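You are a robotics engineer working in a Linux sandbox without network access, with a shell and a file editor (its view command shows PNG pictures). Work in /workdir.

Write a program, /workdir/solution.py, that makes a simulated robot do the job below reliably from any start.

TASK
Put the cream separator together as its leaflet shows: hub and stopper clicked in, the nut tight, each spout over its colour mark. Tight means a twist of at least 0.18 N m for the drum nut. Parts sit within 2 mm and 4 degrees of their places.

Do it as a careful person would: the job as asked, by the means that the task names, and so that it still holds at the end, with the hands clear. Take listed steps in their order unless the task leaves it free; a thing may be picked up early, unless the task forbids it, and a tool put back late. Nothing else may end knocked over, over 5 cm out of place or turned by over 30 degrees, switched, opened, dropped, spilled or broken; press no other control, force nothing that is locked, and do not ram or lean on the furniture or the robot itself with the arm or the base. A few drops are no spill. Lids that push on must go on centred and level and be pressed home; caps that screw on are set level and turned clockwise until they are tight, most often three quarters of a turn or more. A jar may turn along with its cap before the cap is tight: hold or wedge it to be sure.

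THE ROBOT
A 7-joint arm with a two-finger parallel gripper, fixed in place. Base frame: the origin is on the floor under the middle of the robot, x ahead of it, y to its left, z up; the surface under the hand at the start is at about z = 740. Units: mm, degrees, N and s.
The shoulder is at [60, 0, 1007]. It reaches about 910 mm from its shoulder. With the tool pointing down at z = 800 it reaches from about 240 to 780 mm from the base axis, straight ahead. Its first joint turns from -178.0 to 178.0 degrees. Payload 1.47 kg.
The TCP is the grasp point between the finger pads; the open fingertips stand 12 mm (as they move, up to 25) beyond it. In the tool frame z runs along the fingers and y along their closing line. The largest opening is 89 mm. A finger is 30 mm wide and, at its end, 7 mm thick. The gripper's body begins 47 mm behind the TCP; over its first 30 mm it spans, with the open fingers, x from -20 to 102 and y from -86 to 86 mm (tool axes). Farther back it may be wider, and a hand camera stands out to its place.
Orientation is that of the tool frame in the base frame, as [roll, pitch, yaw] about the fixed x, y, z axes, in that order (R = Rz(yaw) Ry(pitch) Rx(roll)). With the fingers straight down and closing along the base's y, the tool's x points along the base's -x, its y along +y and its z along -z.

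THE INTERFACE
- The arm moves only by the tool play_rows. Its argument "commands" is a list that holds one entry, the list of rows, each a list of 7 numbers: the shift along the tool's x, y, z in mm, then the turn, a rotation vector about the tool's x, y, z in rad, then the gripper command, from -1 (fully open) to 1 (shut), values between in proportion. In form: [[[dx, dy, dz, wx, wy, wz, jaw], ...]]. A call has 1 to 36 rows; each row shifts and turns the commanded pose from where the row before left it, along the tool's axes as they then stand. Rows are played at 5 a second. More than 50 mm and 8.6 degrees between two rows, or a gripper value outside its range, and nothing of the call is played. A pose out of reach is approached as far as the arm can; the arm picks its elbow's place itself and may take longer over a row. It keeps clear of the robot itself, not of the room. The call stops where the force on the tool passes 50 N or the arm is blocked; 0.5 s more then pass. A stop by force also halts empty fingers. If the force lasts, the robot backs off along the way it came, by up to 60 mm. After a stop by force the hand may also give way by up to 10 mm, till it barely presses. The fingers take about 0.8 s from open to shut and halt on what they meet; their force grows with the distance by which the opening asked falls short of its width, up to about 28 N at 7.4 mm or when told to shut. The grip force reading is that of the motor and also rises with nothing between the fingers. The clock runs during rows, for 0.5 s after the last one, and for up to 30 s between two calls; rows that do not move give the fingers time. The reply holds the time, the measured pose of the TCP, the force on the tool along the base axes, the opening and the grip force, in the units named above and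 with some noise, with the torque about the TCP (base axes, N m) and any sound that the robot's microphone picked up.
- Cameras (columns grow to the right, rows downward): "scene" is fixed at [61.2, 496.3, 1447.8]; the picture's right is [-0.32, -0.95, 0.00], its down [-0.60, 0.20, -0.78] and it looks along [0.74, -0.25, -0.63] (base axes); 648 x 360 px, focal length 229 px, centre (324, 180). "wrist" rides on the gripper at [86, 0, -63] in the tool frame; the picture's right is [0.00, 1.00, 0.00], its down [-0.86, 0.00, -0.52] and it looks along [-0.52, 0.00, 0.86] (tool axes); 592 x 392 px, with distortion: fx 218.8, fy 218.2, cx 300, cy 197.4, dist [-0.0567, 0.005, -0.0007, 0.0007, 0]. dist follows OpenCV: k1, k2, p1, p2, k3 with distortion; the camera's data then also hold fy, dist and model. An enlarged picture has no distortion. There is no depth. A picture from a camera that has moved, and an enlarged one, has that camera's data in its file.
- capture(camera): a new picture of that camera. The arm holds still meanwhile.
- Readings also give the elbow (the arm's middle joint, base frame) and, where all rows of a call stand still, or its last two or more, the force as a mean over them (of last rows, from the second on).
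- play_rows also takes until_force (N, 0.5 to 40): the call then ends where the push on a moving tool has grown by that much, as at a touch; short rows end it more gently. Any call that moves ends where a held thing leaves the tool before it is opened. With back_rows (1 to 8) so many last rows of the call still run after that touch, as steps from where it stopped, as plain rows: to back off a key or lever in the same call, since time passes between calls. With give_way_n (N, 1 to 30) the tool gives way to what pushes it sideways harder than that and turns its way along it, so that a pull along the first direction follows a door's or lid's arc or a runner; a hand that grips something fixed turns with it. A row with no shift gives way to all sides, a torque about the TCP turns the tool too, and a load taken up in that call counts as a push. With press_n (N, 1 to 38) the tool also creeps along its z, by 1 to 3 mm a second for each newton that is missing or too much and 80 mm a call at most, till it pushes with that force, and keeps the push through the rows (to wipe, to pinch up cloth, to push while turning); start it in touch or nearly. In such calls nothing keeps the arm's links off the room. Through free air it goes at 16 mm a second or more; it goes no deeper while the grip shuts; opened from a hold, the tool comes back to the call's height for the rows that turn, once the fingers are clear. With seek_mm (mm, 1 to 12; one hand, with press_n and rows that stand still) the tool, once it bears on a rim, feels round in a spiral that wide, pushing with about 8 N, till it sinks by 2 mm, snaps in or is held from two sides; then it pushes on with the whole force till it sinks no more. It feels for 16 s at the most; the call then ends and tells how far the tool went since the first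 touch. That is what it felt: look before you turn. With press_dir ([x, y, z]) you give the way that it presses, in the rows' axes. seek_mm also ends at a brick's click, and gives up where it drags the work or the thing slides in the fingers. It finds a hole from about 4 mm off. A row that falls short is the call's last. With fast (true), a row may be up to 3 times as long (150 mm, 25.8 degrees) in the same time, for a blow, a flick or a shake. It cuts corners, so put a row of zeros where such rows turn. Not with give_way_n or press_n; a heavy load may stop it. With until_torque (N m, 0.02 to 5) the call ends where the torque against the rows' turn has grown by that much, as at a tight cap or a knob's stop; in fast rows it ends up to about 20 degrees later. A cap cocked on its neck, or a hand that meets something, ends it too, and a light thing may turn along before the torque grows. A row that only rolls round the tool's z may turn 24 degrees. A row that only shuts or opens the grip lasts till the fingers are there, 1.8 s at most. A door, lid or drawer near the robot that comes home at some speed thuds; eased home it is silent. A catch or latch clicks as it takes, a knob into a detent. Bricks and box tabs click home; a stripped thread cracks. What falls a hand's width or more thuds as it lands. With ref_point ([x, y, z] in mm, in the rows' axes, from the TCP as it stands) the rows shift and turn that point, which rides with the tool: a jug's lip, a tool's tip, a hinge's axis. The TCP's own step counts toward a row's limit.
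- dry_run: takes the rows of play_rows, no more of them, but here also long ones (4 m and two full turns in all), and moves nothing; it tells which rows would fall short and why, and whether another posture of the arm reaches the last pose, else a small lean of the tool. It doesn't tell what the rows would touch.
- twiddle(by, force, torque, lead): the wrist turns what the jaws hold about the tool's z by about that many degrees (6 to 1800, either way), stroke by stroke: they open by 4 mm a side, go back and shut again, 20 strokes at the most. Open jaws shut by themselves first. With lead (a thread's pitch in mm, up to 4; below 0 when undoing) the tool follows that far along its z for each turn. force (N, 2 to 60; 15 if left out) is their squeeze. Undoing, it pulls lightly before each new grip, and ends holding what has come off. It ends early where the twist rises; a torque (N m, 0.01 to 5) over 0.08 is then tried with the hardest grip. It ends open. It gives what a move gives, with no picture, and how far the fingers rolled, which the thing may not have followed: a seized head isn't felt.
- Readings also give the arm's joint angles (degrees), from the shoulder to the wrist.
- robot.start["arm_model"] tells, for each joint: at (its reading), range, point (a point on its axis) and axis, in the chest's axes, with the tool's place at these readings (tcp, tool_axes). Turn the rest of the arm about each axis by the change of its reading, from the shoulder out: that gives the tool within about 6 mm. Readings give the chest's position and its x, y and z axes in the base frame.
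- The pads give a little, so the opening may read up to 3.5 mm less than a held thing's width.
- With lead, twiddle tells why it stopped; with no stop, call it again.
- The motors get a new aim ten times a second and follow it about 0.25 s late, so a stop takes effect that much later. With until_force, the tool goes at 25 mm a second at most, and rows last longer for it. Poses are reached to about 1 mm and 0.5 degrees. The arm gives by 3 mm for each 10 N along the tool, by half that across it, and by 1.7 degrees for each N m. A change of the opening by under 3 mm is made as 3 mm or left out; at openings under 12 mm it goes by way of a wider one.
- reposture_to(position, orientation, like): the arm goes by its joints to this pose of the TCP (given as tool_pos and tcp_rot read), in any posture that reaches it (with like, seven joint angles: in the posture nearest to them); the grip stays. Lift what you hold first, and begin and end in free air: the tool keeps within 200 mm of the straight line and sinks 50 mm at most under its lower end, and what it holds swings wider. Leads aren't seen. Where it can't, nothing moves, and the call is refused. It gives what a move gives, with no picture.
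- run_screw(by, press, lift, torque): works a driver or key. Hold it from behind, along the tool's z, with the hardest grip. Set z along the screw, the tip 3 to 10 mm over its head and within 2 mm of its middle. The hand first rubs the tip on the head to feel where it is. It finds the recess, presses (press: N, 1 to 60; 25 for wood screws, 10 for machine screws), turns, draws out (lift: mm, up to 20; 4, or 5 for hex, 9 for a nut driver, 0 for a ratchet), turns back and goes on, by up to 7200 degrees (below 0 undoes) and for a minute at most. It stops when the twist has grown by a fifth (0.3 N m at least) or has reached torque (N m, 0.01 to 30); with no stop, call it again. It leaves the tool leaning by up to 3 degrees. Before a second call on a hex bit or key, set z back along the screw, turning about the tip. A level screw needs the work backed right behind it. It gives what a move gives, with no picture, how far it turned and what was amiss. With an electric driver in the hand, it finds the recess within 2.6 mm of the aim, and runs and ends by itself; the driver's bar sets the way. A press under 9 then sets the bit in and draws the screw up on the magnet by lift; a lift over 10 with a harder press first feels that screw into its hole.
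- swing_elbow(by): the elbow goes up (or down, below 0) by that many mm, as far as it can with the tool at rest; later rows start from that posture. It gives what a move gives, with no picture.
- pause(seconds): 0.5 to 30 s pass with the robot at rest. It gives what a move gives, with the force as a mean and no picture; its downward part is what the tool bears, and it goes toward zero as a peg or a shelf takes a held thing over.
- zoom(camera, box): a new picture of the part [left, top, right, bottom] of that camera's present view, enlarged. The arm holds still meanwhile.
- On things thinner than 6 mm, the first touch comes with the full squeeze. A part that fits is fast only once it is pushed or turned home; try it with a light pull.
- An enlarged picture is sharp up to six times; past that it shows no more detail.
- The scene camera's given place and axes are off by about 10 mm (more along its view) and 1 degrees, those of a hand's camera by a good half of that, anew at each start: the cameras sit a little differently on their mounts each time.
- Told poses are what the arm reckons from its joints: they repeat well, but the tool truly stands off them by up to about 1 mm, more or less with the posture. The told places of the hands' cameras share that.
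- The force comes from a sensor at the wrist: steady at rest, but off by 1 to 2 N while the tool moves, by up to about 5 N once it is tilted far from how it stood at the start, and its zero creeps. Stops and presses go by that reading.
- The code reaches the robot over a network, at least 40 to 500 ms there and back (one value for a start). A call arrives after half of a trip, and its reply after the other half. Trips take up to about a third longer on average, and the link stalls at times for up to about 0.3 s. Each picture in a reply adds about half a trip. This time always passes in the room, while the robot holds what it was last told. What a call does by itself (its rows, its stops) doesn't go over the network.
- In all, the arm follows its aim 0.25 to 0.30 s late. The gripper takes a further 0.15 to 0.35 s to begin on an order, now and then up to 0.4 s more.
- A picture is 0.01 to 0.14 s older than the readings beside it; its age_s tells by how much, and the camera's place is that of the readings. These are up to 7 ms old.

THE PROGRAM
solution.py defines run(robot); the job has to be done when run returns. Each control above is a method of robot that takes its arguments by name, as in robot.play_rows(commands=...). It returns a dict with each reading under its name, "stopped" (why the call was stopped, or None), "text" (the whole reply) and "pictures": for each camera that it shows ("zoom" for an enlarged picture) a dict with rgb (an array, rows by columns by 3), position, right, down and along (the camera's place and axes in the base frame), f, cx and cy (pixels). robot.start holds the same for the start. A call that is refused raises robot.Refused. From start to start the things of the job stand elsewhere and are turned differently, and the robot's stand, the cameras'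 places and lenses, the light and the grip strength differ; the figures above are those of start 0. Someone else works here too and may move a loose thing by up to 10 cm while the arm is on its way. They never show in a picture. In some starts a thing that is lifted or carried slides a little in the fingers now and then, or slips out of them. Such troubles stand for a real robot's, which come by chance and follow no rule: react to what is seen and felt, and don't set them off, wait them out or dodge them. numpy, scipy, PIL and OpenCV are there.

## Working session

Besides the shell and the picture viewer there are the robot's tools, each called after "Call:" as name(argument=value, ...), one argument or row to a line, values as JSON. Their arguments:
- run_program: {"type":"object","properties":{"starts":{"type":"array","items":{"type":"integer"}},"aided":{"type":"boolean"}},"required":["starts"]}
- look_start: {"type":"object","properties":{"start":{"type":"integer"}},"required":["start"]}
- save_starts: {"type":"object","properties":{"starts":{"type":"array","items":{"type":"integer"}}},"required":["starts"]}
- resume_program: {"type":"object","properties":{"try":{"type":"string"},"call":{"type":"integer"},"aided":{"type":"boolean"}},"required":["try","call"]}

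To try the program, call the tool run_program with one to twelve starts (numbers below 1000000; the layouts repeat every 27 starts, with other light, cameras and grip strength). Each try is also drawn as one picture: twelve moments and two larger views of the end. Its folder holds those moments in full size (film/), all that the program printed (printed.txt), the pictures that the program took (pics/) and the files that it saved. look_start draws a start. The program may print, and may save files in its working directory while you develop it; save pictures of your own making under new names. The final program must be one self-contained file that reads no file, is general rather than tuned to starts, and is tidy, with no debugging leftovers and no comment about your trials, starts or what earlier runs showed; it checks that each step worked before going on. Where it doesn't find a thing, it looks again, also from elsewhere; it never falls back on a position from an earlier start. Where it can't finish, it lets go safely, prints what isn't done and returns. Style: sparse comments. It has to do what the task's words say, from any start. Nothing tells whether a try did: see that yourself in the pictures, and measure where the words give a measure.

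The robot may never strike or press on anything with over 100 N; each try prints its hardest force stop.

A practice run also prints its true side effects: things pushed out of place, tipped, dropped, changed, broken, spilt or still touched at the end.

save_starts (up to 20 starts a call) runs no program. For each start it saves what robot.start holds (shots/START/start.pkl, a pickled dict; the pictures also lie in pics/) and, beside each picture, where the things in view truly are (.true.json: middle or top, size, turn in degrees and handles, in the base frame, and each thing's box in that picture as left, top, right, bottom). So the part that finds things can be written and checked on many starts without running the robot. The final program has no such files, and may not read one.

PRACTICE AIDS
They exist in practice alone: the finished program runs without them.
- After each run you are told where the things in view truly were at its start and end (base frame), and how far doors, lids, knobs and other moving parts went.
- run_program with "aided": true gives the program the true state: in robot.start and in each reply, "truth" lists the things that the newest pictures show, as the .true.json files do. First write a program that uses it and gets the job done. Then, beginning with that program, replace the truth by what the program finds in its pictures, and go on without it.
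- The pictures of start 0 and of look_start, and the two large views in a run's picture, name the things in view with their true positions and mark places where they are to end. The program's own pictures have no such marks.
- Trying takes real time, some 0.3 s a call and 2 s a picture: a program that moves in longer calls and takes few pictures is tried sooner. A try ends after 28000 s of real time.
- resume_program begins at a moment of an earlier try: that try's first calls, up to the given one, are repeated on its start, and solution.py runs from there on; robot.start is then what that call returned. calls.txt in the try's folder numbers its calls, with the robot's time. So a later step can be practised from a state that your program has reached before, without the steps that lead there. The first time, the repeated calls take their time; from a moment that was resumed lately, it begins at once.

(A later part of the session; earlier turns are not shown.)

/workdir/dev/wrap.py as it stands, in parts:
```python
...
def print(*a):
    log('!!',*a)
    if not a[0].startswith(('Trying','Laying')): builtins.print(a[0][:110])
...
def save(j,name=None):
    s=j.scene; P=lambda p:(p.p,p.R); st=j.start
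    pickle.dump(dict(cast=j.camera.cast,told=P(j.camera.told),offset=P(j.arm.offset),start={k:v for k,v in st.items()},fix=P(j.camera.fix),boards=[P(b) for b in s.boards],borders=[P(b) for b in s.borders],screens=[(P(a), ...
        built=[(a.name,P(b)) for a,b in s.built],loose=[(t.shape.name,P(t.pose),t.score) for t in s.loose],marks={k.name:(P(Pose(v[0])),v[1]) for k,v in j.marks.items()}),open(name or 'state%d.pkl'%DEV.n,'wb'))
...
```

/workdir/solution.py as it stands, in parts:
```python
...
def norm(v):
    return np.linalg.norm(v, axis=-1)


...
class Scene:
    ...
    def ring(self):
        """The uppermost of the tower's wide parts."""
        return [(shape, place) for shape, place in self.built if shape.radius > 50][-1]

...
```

Call:
run_program(
  starts=[72,73,74,75,76,77,78,79,80,84],
)

```text
start 72: the program ran to its end; ended at 1933 s after 720 calls; force stops 0; side effects: none; picture: runs/076_start72/film.png
truly, at the start (base frame, mm): separator housing middle [538.0, 76.0, 790.0], turned 85.0 degrees; rubber gasket middle [431.0, 296.0, 760.0], turned -90.0 degrees; cone disc middle [613.0, 319.0, 759.0], turned 96.0 degrees; cone disc middle [372.0, 370.0, 757.0], turned 108.0 degrees; cone disc middle [530.0, 338.0, 759.0], turned -141.0 degrees; cone disc middle [531.0, 210.0, 767.0], turned -90.0 degrees; cone disc middle [399.0, 515.0, 755.0], turned 73.0 degrees; long necked disc middle [480.0, 471.0, 762.0], turned -8.0 degrees; drum hood middle [698.0, 326.0, 777.0], turned -161.0 degrees; skim milk spout middle [469.0, -133.0, 771.0], turned 51.0 degrees; cream spout middle [449.0, -295.0, 771.0], turned -7.0 degrees; float chamber middle [669.0, 506.0, 763.0], turned -28.0 degrees; hollow float middle [708.0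, -357.0, 758.0], turned -2.0 degrees; milk bowl middle [617.0, -166.0, 783.0], turned -87.0 degrees; drum hub middle [684.0, 173.0, 759.0], turned 178.0 degrees; drum nut middle [390.0, 176.0, 756.0], turned -152.0 degrees
truly, at the end (base frame, mm): separator housing middle [538.0, 77.0, 790.0], turned 85.0 degrees; skim milk spout middle [556.0, 55.0, 851.0], turned 40.0 degrees; cream spout middle [560.0, 95.0, 887.0], turned 130.0 degrees; float chamber middle [540.0, 77.0, 918.0], turned -9.0 degrees; milk bowl middle [539.0, 77.0, 961.0], turned -67.0 degrees; milk stopper middle [539.0, 77.0, 973.0], turned 94.0 degrees; spout board middle [548.0, -210.0, 752.0], turned -87.0 degrees
Trying again: the fingers did not get round the hub.
Trying again: the fingers did not get round the hub.
Trying again: the fingers did not get round the hub.
Trying again: the fingers did not get round the hub.
Done: the nut bears 0.36 N m; farthest off the axis is the float chamber, by 1.2 mm.

start 73: the program ran to its end; ended at 1622 s after 643 calls; force stops 0; side effects: none; picture: runs/076_start73/film.png
truly, at the start (base frame, mm): separator housing middle [446.0, 19.0, 790.0], turned -89.0 degrees; rubber gasket middle [318.0, 256.0, 760.0], turned -90.0 degrees; cone disc middle [355.0, 328.0, 759.0], turned 1.0 degrees; cone disc middle [419.0, 341.0, 767.0], turned -90.0 degrees; cone disc middle [418.0, 255.0, 767.0], turned -90.0 degrees; cone disc middle [417.0, 169.0, 767.0], turned -90.0 degrees; cone disc middle [263.0, 464.0, 754.0], turned -137.0 degrees; long necked disc middle [278.0, 343.0, 762.0], turned -172.0 degrees; drum hood middle [490.0, 304.0, 777.0], turned -98.0 degrees; skim milk spout middle [357.0, -183.0,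 771.0], turned 46.0 degrees; cream spout middle [325.0, -343.0, 771.0], turned -12.0 degrees; float chamber middle [559.0, 431.0, 765.0], turned -94.0 degrees; hollow float middle [476.0, -429.0, 758.0], turned 47.0 degrees; milk bowl middle [583.0, -250.0, 783.0], turned 32.0 degrees; drum hub middle [648.0, 120.0, 760.0], turned 2.0 degrees; drum nut middle [282.0, 172.0, 756.0], turned 15.0 degrees
truly, at the end (base frame, mm): separator housing middle [446.0, 19.0, 790.0], turned -89.0 degrees; skim milk spout middle [426.0, 38.0, 851.0], turned -135.0 degrees; cream spout middle [427.0, -1.0, 887.0], turned -43.0 degrees; float chamber middle [445.0, 19.0, 918.0], turned -155.0 degrees; milk bowl middle [445.0, 19.0, 961.0], turned 51.0 degrees; milk stopper middle [445.0, 19.0, 973.0], turned -66.0 degrees
Done: the nut bears 0.36 N m; farthest off the axis is the hood, by 0.9 mm.

start 74: the program ran to its end; ended at 1814 s after 787 calls; force stops 0; side effects: none; picture: runs/076_start74/film.png
truly, at the start (base frame, mm): separator housing middle [435.0, -27.0, 790.0], turned -88.0 degrees; rubber gasket middle [330.0, 200.0, 760.0], turned -91.0 degrees; cone disc middle [432.0, 370.0, 767.0], turned -90.0 degrees; cone disc middle [370.0, 290.0, 759.0], turned 76.0 degrees; cone disc middle [431.0, 198.0, 767.0], turned -90.0 degrees; cone disc middle [430.0, 112.0, 767.0], turned -90.0 degrees; cone disc middle [357.0, 150.0, 759.0], turned 133.0 degrees; long necked disc middle [265.0, 266.0, 758.0], turned -140.0 degrees; drum hood middle [541.0, 210.0, 777.0], turned -90.0 degrees; skim milk spout middle [350.0, -225.0, 771.0], turned 48.0 degrees; cream spout middle [323.0, -386.0, 771.0], turned -10.0 degrees; float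 chamber middle [601.0, 356.0, 765.0], turned 69.0 degrees; hollow float middle [473.0, -483.0, 754.0], turned 1.0 degrees; milk bowl middle [601.0, -207.0, 781.0], turned -90.0 degrees; drum hub middle [540.0, 115.0, 790.0], turned -90.0 degrees; drum nut middle [280.0, 64.0, 751.0], turned -168.0 degrees
truly, at the end (base frame, mm): separator housing middle [435.0, -27.0, 790.0], turned -88.0 degrees; skim milk spout middle [415.0, -8.0, 851.0], turned -134.0 degrees; cream spout middle [417.0, -47.0, 887.0], turned -42.0 degrees; float chamber middle [435.0, -27.0, 918.0], turned 5.0 degrees; milk bowl middle [435.0, -27.0, 961.0], turned -69.0 degrees; milk stopper middle [435.0, -27.0, 973.0], turned -112.0 degrees
Trying again: the float slipped out of the fingers.
Done: the nut bears 0.35 N m; farthest off the axis is the hood, by 1.2 mm.

start 75: the program ran to its end; ended at 1965 s after 679 calls; force stops 0; side effects: none; picture: runs/076_start75/film.png
truly, at the start (base frame, mm): separator housing middle [406.0, 54.0, 790.0], turned -84.0 degrees; rubber gasket middle [379.0, 294.0, 760.0], turned -91.0 degrees; cone disc middle [480.0, 465.0, 767.0], turned -91.0 degrees; cone disc middle [355.0, 413.0, 759.0], turned 54.0 degrees; cone disc middle [478.0, 293.0, 767.0], turned -91.0 degrees; cone disc middle [549.0, 208.0, 759.0], turned 6.0 degrees; cone disc middle [374.0, 509.0, 757.0], turned 94.0 degrees; long necked disc middle [322.0, 272.0, 761.0], turned 82.0 degrees; drum hood middle [589.0, 305.0, 777.0], turned -91.0 degrees; skim milk spout middle [442.0, -200.0, 771.0], turned 101.0 degrees; cream spout middle [407.0, -387.0, 765.0], turned -2.0 degrees; float chamber middle [661.0, 416.0, 764.0], turned -171.0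 degrees; hollow float middle [618.0, -366.0, 758.0], turned -154.0 degrees; milk bowl middle [631.0, -178.0, 783.0], turned -91.0 degrees; drum hub middle [619.0, 225.0, 770.0], turned 113.0 degrees; drum nut middle [391.0, 199.0, 756.0], turned -172.0 degrees
truly, at the end (base frame, mm): separator housing middle [406.0, 54.0, 790.0], turned -84.0 degrees; skim milk spout middle [385.0, 72.0, 851.0], turned -129.0 degrees; cream spout middle [388.0, 32.0, 887.0], turned -40.0 degrees; float chamber middle [406.0, 54.0, 918.0], turned -89.0 degrees; milk bowl middle [406.0, 54.0, 961.0], turned -71.0 degrees; milk stopper middle [406.0, 54.0, 973.0], turned 79.0 degrees
Trying again: the fingers did not get round the cone disc.
Done: the nut bears 0.33 N m; farthest off the axis is the stopper, by 1.2 mm.

start 76: the program ran to its end; ended at 1938 s after 747 calls; force stops 0; side effects: none; picture: runs/076_start76/film.png
truly, at the start (base frame, mm): separator housing middle [426.0, 28.0, 790.0], turned -177.0 degrees; rubber gasket middle [335.0, 247.0, 760.0], turned -90.0 degrees; cone disc middle [435.0, 419.0, 767.0], turned -90.0 degrees; cone disc middle [435.0, 333.0, 767.0], turned -90.0 degrees; cone disc middle [360.0, 197.0, 759.0], turned -96.0 degrees; cone disc middle [435.0, 161.0, 767.0], turned -90.0 degrees; cone disc middle [275.0, 454.0, 754.0], turned 67.0 degrees; long necked disc middle [290.0, 193.0, 762.0], turned 177.0 degrees; drum hood middle [545.0, 260.0, 777.0], turned -90.0 degrees; skim milk spout middle [390.0, -173.0, 771.0], turned 44.0 degrees; cream spout middle [351.0, -331.0, 771.0], turned -14.0 degrees; float chamber middle [548.0, 408.0, 766.0], turned 160.0 degrees; hollow float middle [614.0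, -437.0, 755.0], turned 152.0 degrees; milk bowl middle [533.0, -224.0, 783.0], turned -94.0 degrees; drum hub middle [612.0, 154.0, 764.0], turned 4.0 degrees; drum nut middle [310.0, 130.0, 756.0], turned 100.0 degrees
truly, at the end (base frame, mm): separator housing middle [426.0, 28.0, 790.0], turned -177.0 degrees; skim milk spout middle [445.0, 49.0, 851.0], turned 138.0 degrees; cream spout middle [407.0, 48.0, 887.0], turned -132.0 degrees; float chamber middle [427.0, 28.0, 918.0], turned 140.0 degrees; milk bowl middle [426.0, 28.0, 961.0], turned -74.0 degrees; milk stopper middle [426.0, 28.0, 973.0], turned -110.0 degrees
Trying again: the stopper did not go on.
Done: the nut bears 0.35 N m; farthest off the axis is the cream spout, by 1.4 mm.

start 77: the program ran to its end; ended at 1671 s after 680 calls; force stops 0; side effects: none; picture: runs/076_start77/film.png
truly, at the start (base frame, mm): separator housing middle [407.0, 428.0, 790.0], turned -45.0 degrees; rubber gasket middle [166.0, 543.0, 760.0], turned -41.0 degrees; cone disc middle [43.0, 730.0, 757.0], turned -86.0 degrees; cone disc middle [229.0, 680.0, 759.0], turned -24.0 degrees; cone disc middle [-19.0, 662.0, 755.0], turned 19.0 degrees; cone disc middle [260.0, 535.0, 759.0], turned 30.0 degrees; cone disc middle [177.0, 471.0, 759.0], turned -63.0 degrees; long necked disc middle [171.0, 621.0, 762.0], turned 171.0 degrees; drum hood middle [331.0, 754.0, 777.0], turned -13.0 degrees; skim milk spout middle [477.0, 229.0, 771.0], turned 93.0 degrees; cream spout middle [571.0, 96.0, 771.0], turned 35.0 degrees; float chamber middle [205.0, 813.0, 766.0], turned 47.0 degrees; hollow float middle [761.0, 137.0, 753.0], turned -134.0 degrees; milk bowl middle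 [609.0, 304.0, 783.0], turned -45.0 degrees; drum hub middle [396.0, 671.0, 765.0], turned 78.0 degrees; drum nut middle [241.0, 434.0, 753.0], turned -90.0 degrees
truly, at the end (base frame, mm): separator housing middle [407.0, 428.0, 790.0], turned -45.0 degrees; skim milk spout middle [379.0, 428.0, 851.0], turned -90.0 degrees; cream spout middle [407.0, 400.0, 887.0], turned 0.0 degrees; float chamber middle [407.0, 428.0, 918.0], turned 5.0 degrees; milk bowl middle [407.0, 428.0, 961.0], turned -26.0 degrees; milk stopper middle [407.0, 428.0, 973.0], turned -163.0 degrees
Trying again: the fingers did not get round the cone disc.
Done: the nut bears 0.33 N m; farthest off the axis is the milk bowl, by 0.9 mm.

start 78: the program ran to its end; ended at 1631 s after 685 calls; force stops 0; side effects: none; picture: runs/076_start78/film.png
truly, at the start (base frame, mm): separator housing middle [524.0, 121.0, 790.0], turned -86.0 degrees; rubber gasket middle [399.0, 347.0, 760.0], turned -89.0 degrees; cone disc middle [436.0, 540.0, 759.0], turned -78.0 degrees; cone disc middle [528.0, 381.0, 759.0], turned 48.0 degrees; cone disc middle [455.0, 335.0, 763.0], turned -84.0 degrees; cone disc middle [502.0, 263.0, 767.0], turned -89.0 degrees; cone disc middle [362.0, 529.0, 759.0], turned -164.0 degrees; long necked disc middle [335.0, 344.0, 758.0], turned -149.0 degrees; drum hood middle [644.0, 368.0, 777.0], turned -33.0 degrees; skim milk spout middle [464.0, -77.0, 771.0], turned 40.0 degrees; cream spout middle [413.0, -232.0, 771.0], turned -18.0 degrees; float chamber middle [605.0, 567.0, 765.0], turned 28.0 degrees; hollow float middle [672.0, -310.0, 757.0], turned -175.0 degrees; milk bowl middle [603.0, -139.0, 783.0], turned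 -98.0 degrees; drum hub middle [610.0, 276.0, 770.0], turned -167.0 degrees; drum nut middle [344.0, 258.0, 753.0], turned -59.0 degrees
truly, at the end (base frame, mm): separator housing middle [524.0, 121.0, 790.0], turned -86.0 degrees; skim milk spout middle [504.0, 141.0, 851.0], turned -132.0 degrees; cream spout middle [506.0, 100.0, 887.0], turned -42.0 degrees; float chamber middle [524.0, 121.0, 918.0], turned -44.0 degrees; milk bowl middle [524.0, 121.0, 961.0], turned -59.0 degrees; milk stopper middle [524.0, 121.0, 973.0], turned -80.0 degrees
Trying again: the long necked disc slipped out of the fingers.
Trying again: the fingers did not get round the hood.
Trying again: the float chamber slipped out of the fingers.
Done: the nut bears 0.37 N m; farthest off the axis is the cream spout, by 0.8 mm.

start 79: the program ran to its end; ended at 1626 s after 625 calls; force stops 1, the hardest at 50 N; side effects: none; picture: runs/076_start79/film.png
truly, at the start (base frame, mm): separator housing middle [408.0, -72.0, 790.0], turned -91.0 degrees; rubber gasket middle [335.0, 147.0, 760.0], turned -90.0 degrees; cone disc middle [421.0, 354.0, 759.0], turned 159.0 degrees; cone disc middle [435.0, 233.0, 767.0], turned -90.0 degrees; cone disc middle [435.0, 147.0, 767.0], turned -90.0 degrees; cone disc middle [435.0, 61.0, 767.0], turned -90.0 degrees; cone disc middle [279.0, 358.0, 754.0], turned 145.0 degrees; long necked disc middle [334.0, 276.0, 762.0], turned 154.0 degrees; drum hood middle [597.0, 168.0, 777.0], turned -154.0 degrees; skim milk spout middle [388.0, -274.0, 771.0], turned 85.0 degrees; cream spout middle [401.0, -545.0, 771.0], turned 2.0 degrees; float chamber middle [618.0, 357.0, 762.0], turned 125.0 degrees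; hollow float middle [565.0, -485.0, 758.0], turned 168.0 degrees; milk bowl middle [585.0, -318.0, 783.0], turned -93.0 degrees; drum hub middle [603.0, 102.0, 765.0], turned 73.0 degrees; drum nut middle [335.0, 62.0, 756.0], turned -90.0 degrees
truly, at the end (base frame, mm): separator housing middle [409.0, -72.0, 790.0], turned -91.0 degrees; skim milk spout middle [390.0, -51.0, 851.0], turned -136.0 degrees; cream spout middle [390.0, -90.0, 887.0], turned -46.0 degrees; float chamber middle [409.0, -71.0, 918.0], turned 126.0 degrees; milk bowl middle [410.0, -71.0, 961.0], turned -73.0 degrees; milk stopper middle [410.0, -71.0, 973.0], turned -80.0 degrees
Trying again: the cone disc slipped out of the fingers.
Done: the nut bears 0.33 N m; farthest off the axis is the cream spout, by 1.5 mm.

start 80: the program ran to its end; ended at 2088 s after 757 calls; force stops 1, the hardest at 50 N; side effects: none; picture: runs/076_start80/film.png
truly, at the start (base frame, mm): separator housing middle [371.0, 322.0, 790.0], turned -45.0 degrees; rubber gasket middle [113.0, 400.0, 760.0], turned -45.0 degrees; cone disc middle [64.0, 593.0, 767.0], turned -45.0 degrees; cone disc middle [124.0, 532.0, 767.0], turned -45.0 degrees; cone disc middle [226.0, 497.0, 759.0], turned 74.0 degrees; cone disc middle [245.0, 409.0, 767.0], turned -45.0 degrees; cone disc middle [36.0, 520.0, 759.0], turned -32.0 degrees; long necked disc middle [60.0, 422.0, 762.0], turned 85.0 degrees; drum hood middle [318.0, 599.0, 774.0], turned -44.0 degrees; skim milk spout middle [453.0, 130.0, 771.0], turned 91.0 degrees; cream spout middle [592.0, -98.0, 766.0], turned 69.0 degrees; float chamber middle [171.0, 717.0, 763.0], turned 29.0 degrees; hollow float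 middle [718.0, 114.0, 758.0], turned -47.0 degrees; milk bowl middle [662.0, 262.0, 782.0], turned -156.0 degrees; drum hub middle [449.0, 514.0, 759.0], turned 27.0 degrees; drum nut middle [207.0, 337.0, 756.0], turned -109.0 degrees
truly, at the end (base frame, mm): separator housing middle [371.0, 322.0, 790.0], turned -45.0 degrees; skim milk spout middle [343.0, 321.0, 851.0], turned -91.0 degrees; cream spout middle [371.0, 295.0, 887.0], turned 1.0 degrees; float chamber middle [371.0, 322.0, 918.0], turned -51.0 degrees; milk bowl middle [371.0, 321.0, 961.0], turned -136.0 degrees; milk stopper middle [371.0, 321.0, 973.0], turned 129.0 degrees
Trying again: the skim milk spout is not where it was.
Done: the nut bears 0.34 N m; farthest off the axis is the cream spout, by 0.7 mm.

start 84: the program ran to its end; ended at 1888 s after 727 calls; force stops 0; side effects: none; picture: runs/076_start84/film.png
truly, at the start (base frame, mm): separator housing middle [421.0, 381.0, 790.0], turned 50.0 degrees; rubber gasket middle [153.0, 451.0, 760.0], turned -46.0 degrees; cone disc middle [143.0, 652.0, 759.0], turned -82.0 degrees; cone disc middle [2.0, 546.0, 759.0], turned -64.0 degrees; cone disc middle [194.0, 540.0, 759.0], turned 116.0 degrees; cone disc middle [285.0, 458.0, 767.0], turned -46.0 degrees; cone disc middle [26.0, 627.0, 757.0], turned 42.0 degrees; long necked disc middle [250.0, 596.0, 762.0], turned 121.0 degrees; drum hood middle [341.0, 640.0, 777.0], turned -142.0 degrees; skim milk spout middle [493.0, 155.0, 771.0], turned 94.0 degrees; cream spout middle [589.0, 23.0, 771.0], turned 36.0 degrees; float chamber middle [277.0, 727.0, 765.0], turned -137.0 degrees; hollow float middle [822.0, 174.0, 756.0], turned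 -10.0 degrees; milk bowl middle [665.0, 291.0, 783.0], turned 49.0 degrees; drum hub middle [396.0, 576.0, 764.0], turned 73.0 degrees; drum nut middle [235.0, 323.0, 746.0], turned -16.0 degrees
truly, at the end (base frame, mm): separator housing middle [421.0, 381.0, 790.0], turned 50.0 degrees; skim milk spout middle [423.0, 353.0, 851.0], turned 4.0 degrees; cream spout middle [450.0, 383.0, 887.0], turned 94.0 degrees; float chamber middle [422.0, 381.0, 918.0], turned -178.0 degrees; milk bowl middle [421.0, 380.0, 961.0], turned 49.0 degrees; milk stopper middle [421.0, 380.0, 973.0], turned -20.0 degrees
Trying again: the float does not sit right.
Done: the nut bears 0.35 N m; farthest off the axis is the cream spout, by 1.5 mm.
```

```bash
cd /workdir; cmp solution.py runs/076_start72/solution.py && echo "solution.py is the version that ran"; grep -nE "open\(|pickle|truth|imwrite" solution.py | head; python3 - <<'EOF'
import numpy as np
# housing x,y,yaw; skim x,y,yaw; cream x,y,yaw; chamber; bowl; stopper (true end states of run 076)
E={72:(538,77,85,556,55,40,560,95,130,540,77,539,77,539,77),73:(446,19,-89,426,38,-135,427,-1,-43,445,19,445,19,445,19),
74:(435,-27,-88,415,-8,-134,417,-47,-42,435,-27,435,-27,435,-27),75:(406,54,-84,385,72,-129,388,32,-40,406,54,406,54,406,54),
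76:(426,28,-177,445,49,138,407,48,-132,427,28,426,28,426,28),77:(407,428,-45,379,428,-90,407,400,0,407,428,407,428,407,428),
78:(524,121,-86,504,141,-132,506,100,-42,524,121,524,121,524,121),79:(409,-72,-91,390,-51,-136,390,-90,-46,409,-71,410,-71,410,-71),
80:(371,322,-45,343,321,-91,371,295,1,371,322,371,321,371,321),84:(421,381,50,423,353,4,450,383,94,422,381,421,380,421,380)}
w=lambda a:(a+180)%360-180
for s,e in E.items():
    h=np.array(e[:2],float); ring=lambda x,y,a:np.array([x,y])-27.5*np.array([np.cos(np.radians(a-90)),np.sin(np.radians(a-90))])
    P=[ring(*e[3:6]),ring(*e[6:9]),e[9:11],e[11:13],e[13:15]]
    print(s,'off axis (skim,cream,chamber,bowl,stopper)',[round(float(np.linalg.norm(p-h)),1) for p in P],'spout errors',w(e[5]-e[2]+45),w(e[8]-e[2]-45))
EOF
python3 - <<'EOF'
from PIL import Image
S=[72,73,74,75,76,77,78,79,80,84]; M=Image.new('RGB',(1920,1600))
for k,s in enumerate(S):
    im=Image.open(f'/workdir/runs/076_start{s}/film.png').convert('RGB'); M.paste(im.crop((0,600,1280,1000)).resize((960,300)),(k%2*960,k//2*320))
M.save('/tmp/m.png')
EOF
```

```text
solution.py is the version that ran
72 off axis (skim,cream,chamber,bowl,stopper) [1.0, 1.0, 2.0, 1.0, 1.0] spout errors 0 0
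73 off axis (skim,cream,chamber,bowl,stopper) [0.7, 0.3, 1.0, 1.0, 1.0] spout errors -1 1
74 off axis (skim,cream,chamber,bowl,stopper) [0.2, 0.6, 0.0, 0.0, 0.0] spout errors -1 1
75 off axis (skim,cream,chamber,bowl,stopper) [0.8, 1.0, 0.0, 0.0, 0.0] spout errors 0 -1
76 off axis (skim,cream,chamber,bowl,stopper) [0.8, 2.1, 1.0, 0.0, 0.0] spout errors 0 0
77 off axis (skim,cream,chamber,bowl,stopper) [0.5, 0.5, 0.0, 0.0, 0.0] spout errors 0 0
78 off axis (skim,cream,chamber,bowl,stopper) [1.7, 0.7, 0.0, 0.0, 0.0] spout errors -1 -1
79 off axis (skim,cream,chamber,bowl,stopper) [1.2, 1.4, 1.0, 1.4, 1.4] spout errors 0 0
80 off axis (skim,cream,chamber,bowl,stopper) [1.6, 0.7, 0.0, 1.0, 1.0] spout errors -1 1
84 off axis (skim,cream,chamber,bowl,stopper) [0.6, 1.6, 1.0, 1.0, 1.0] spout errors -1 -1
```

View /tmp/m.png

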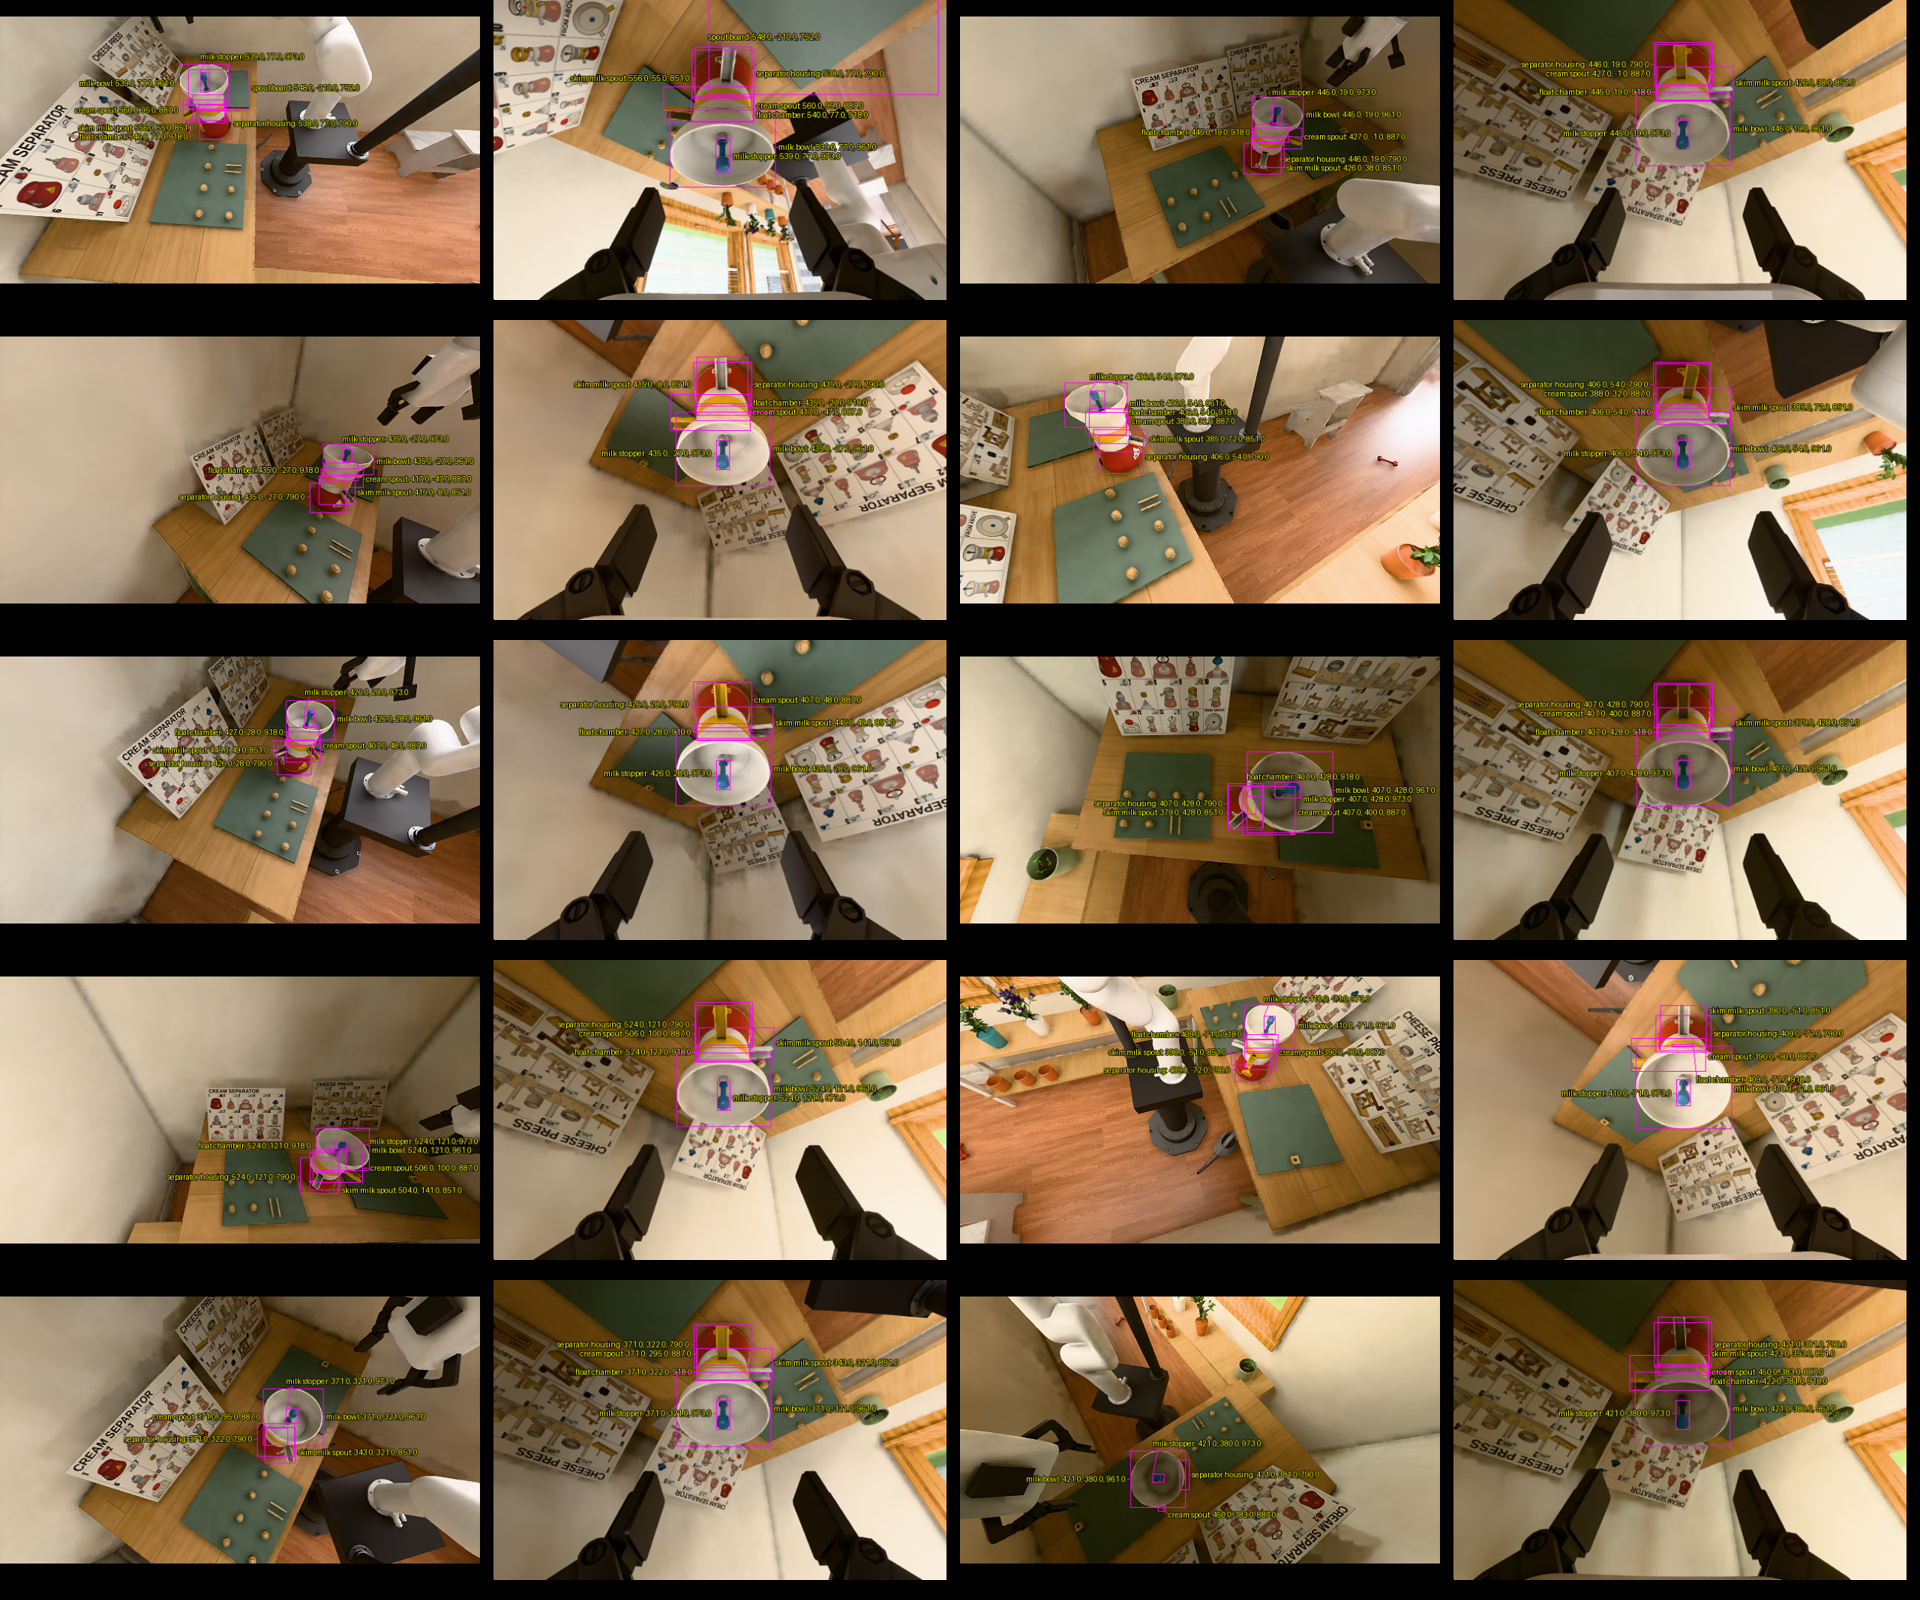

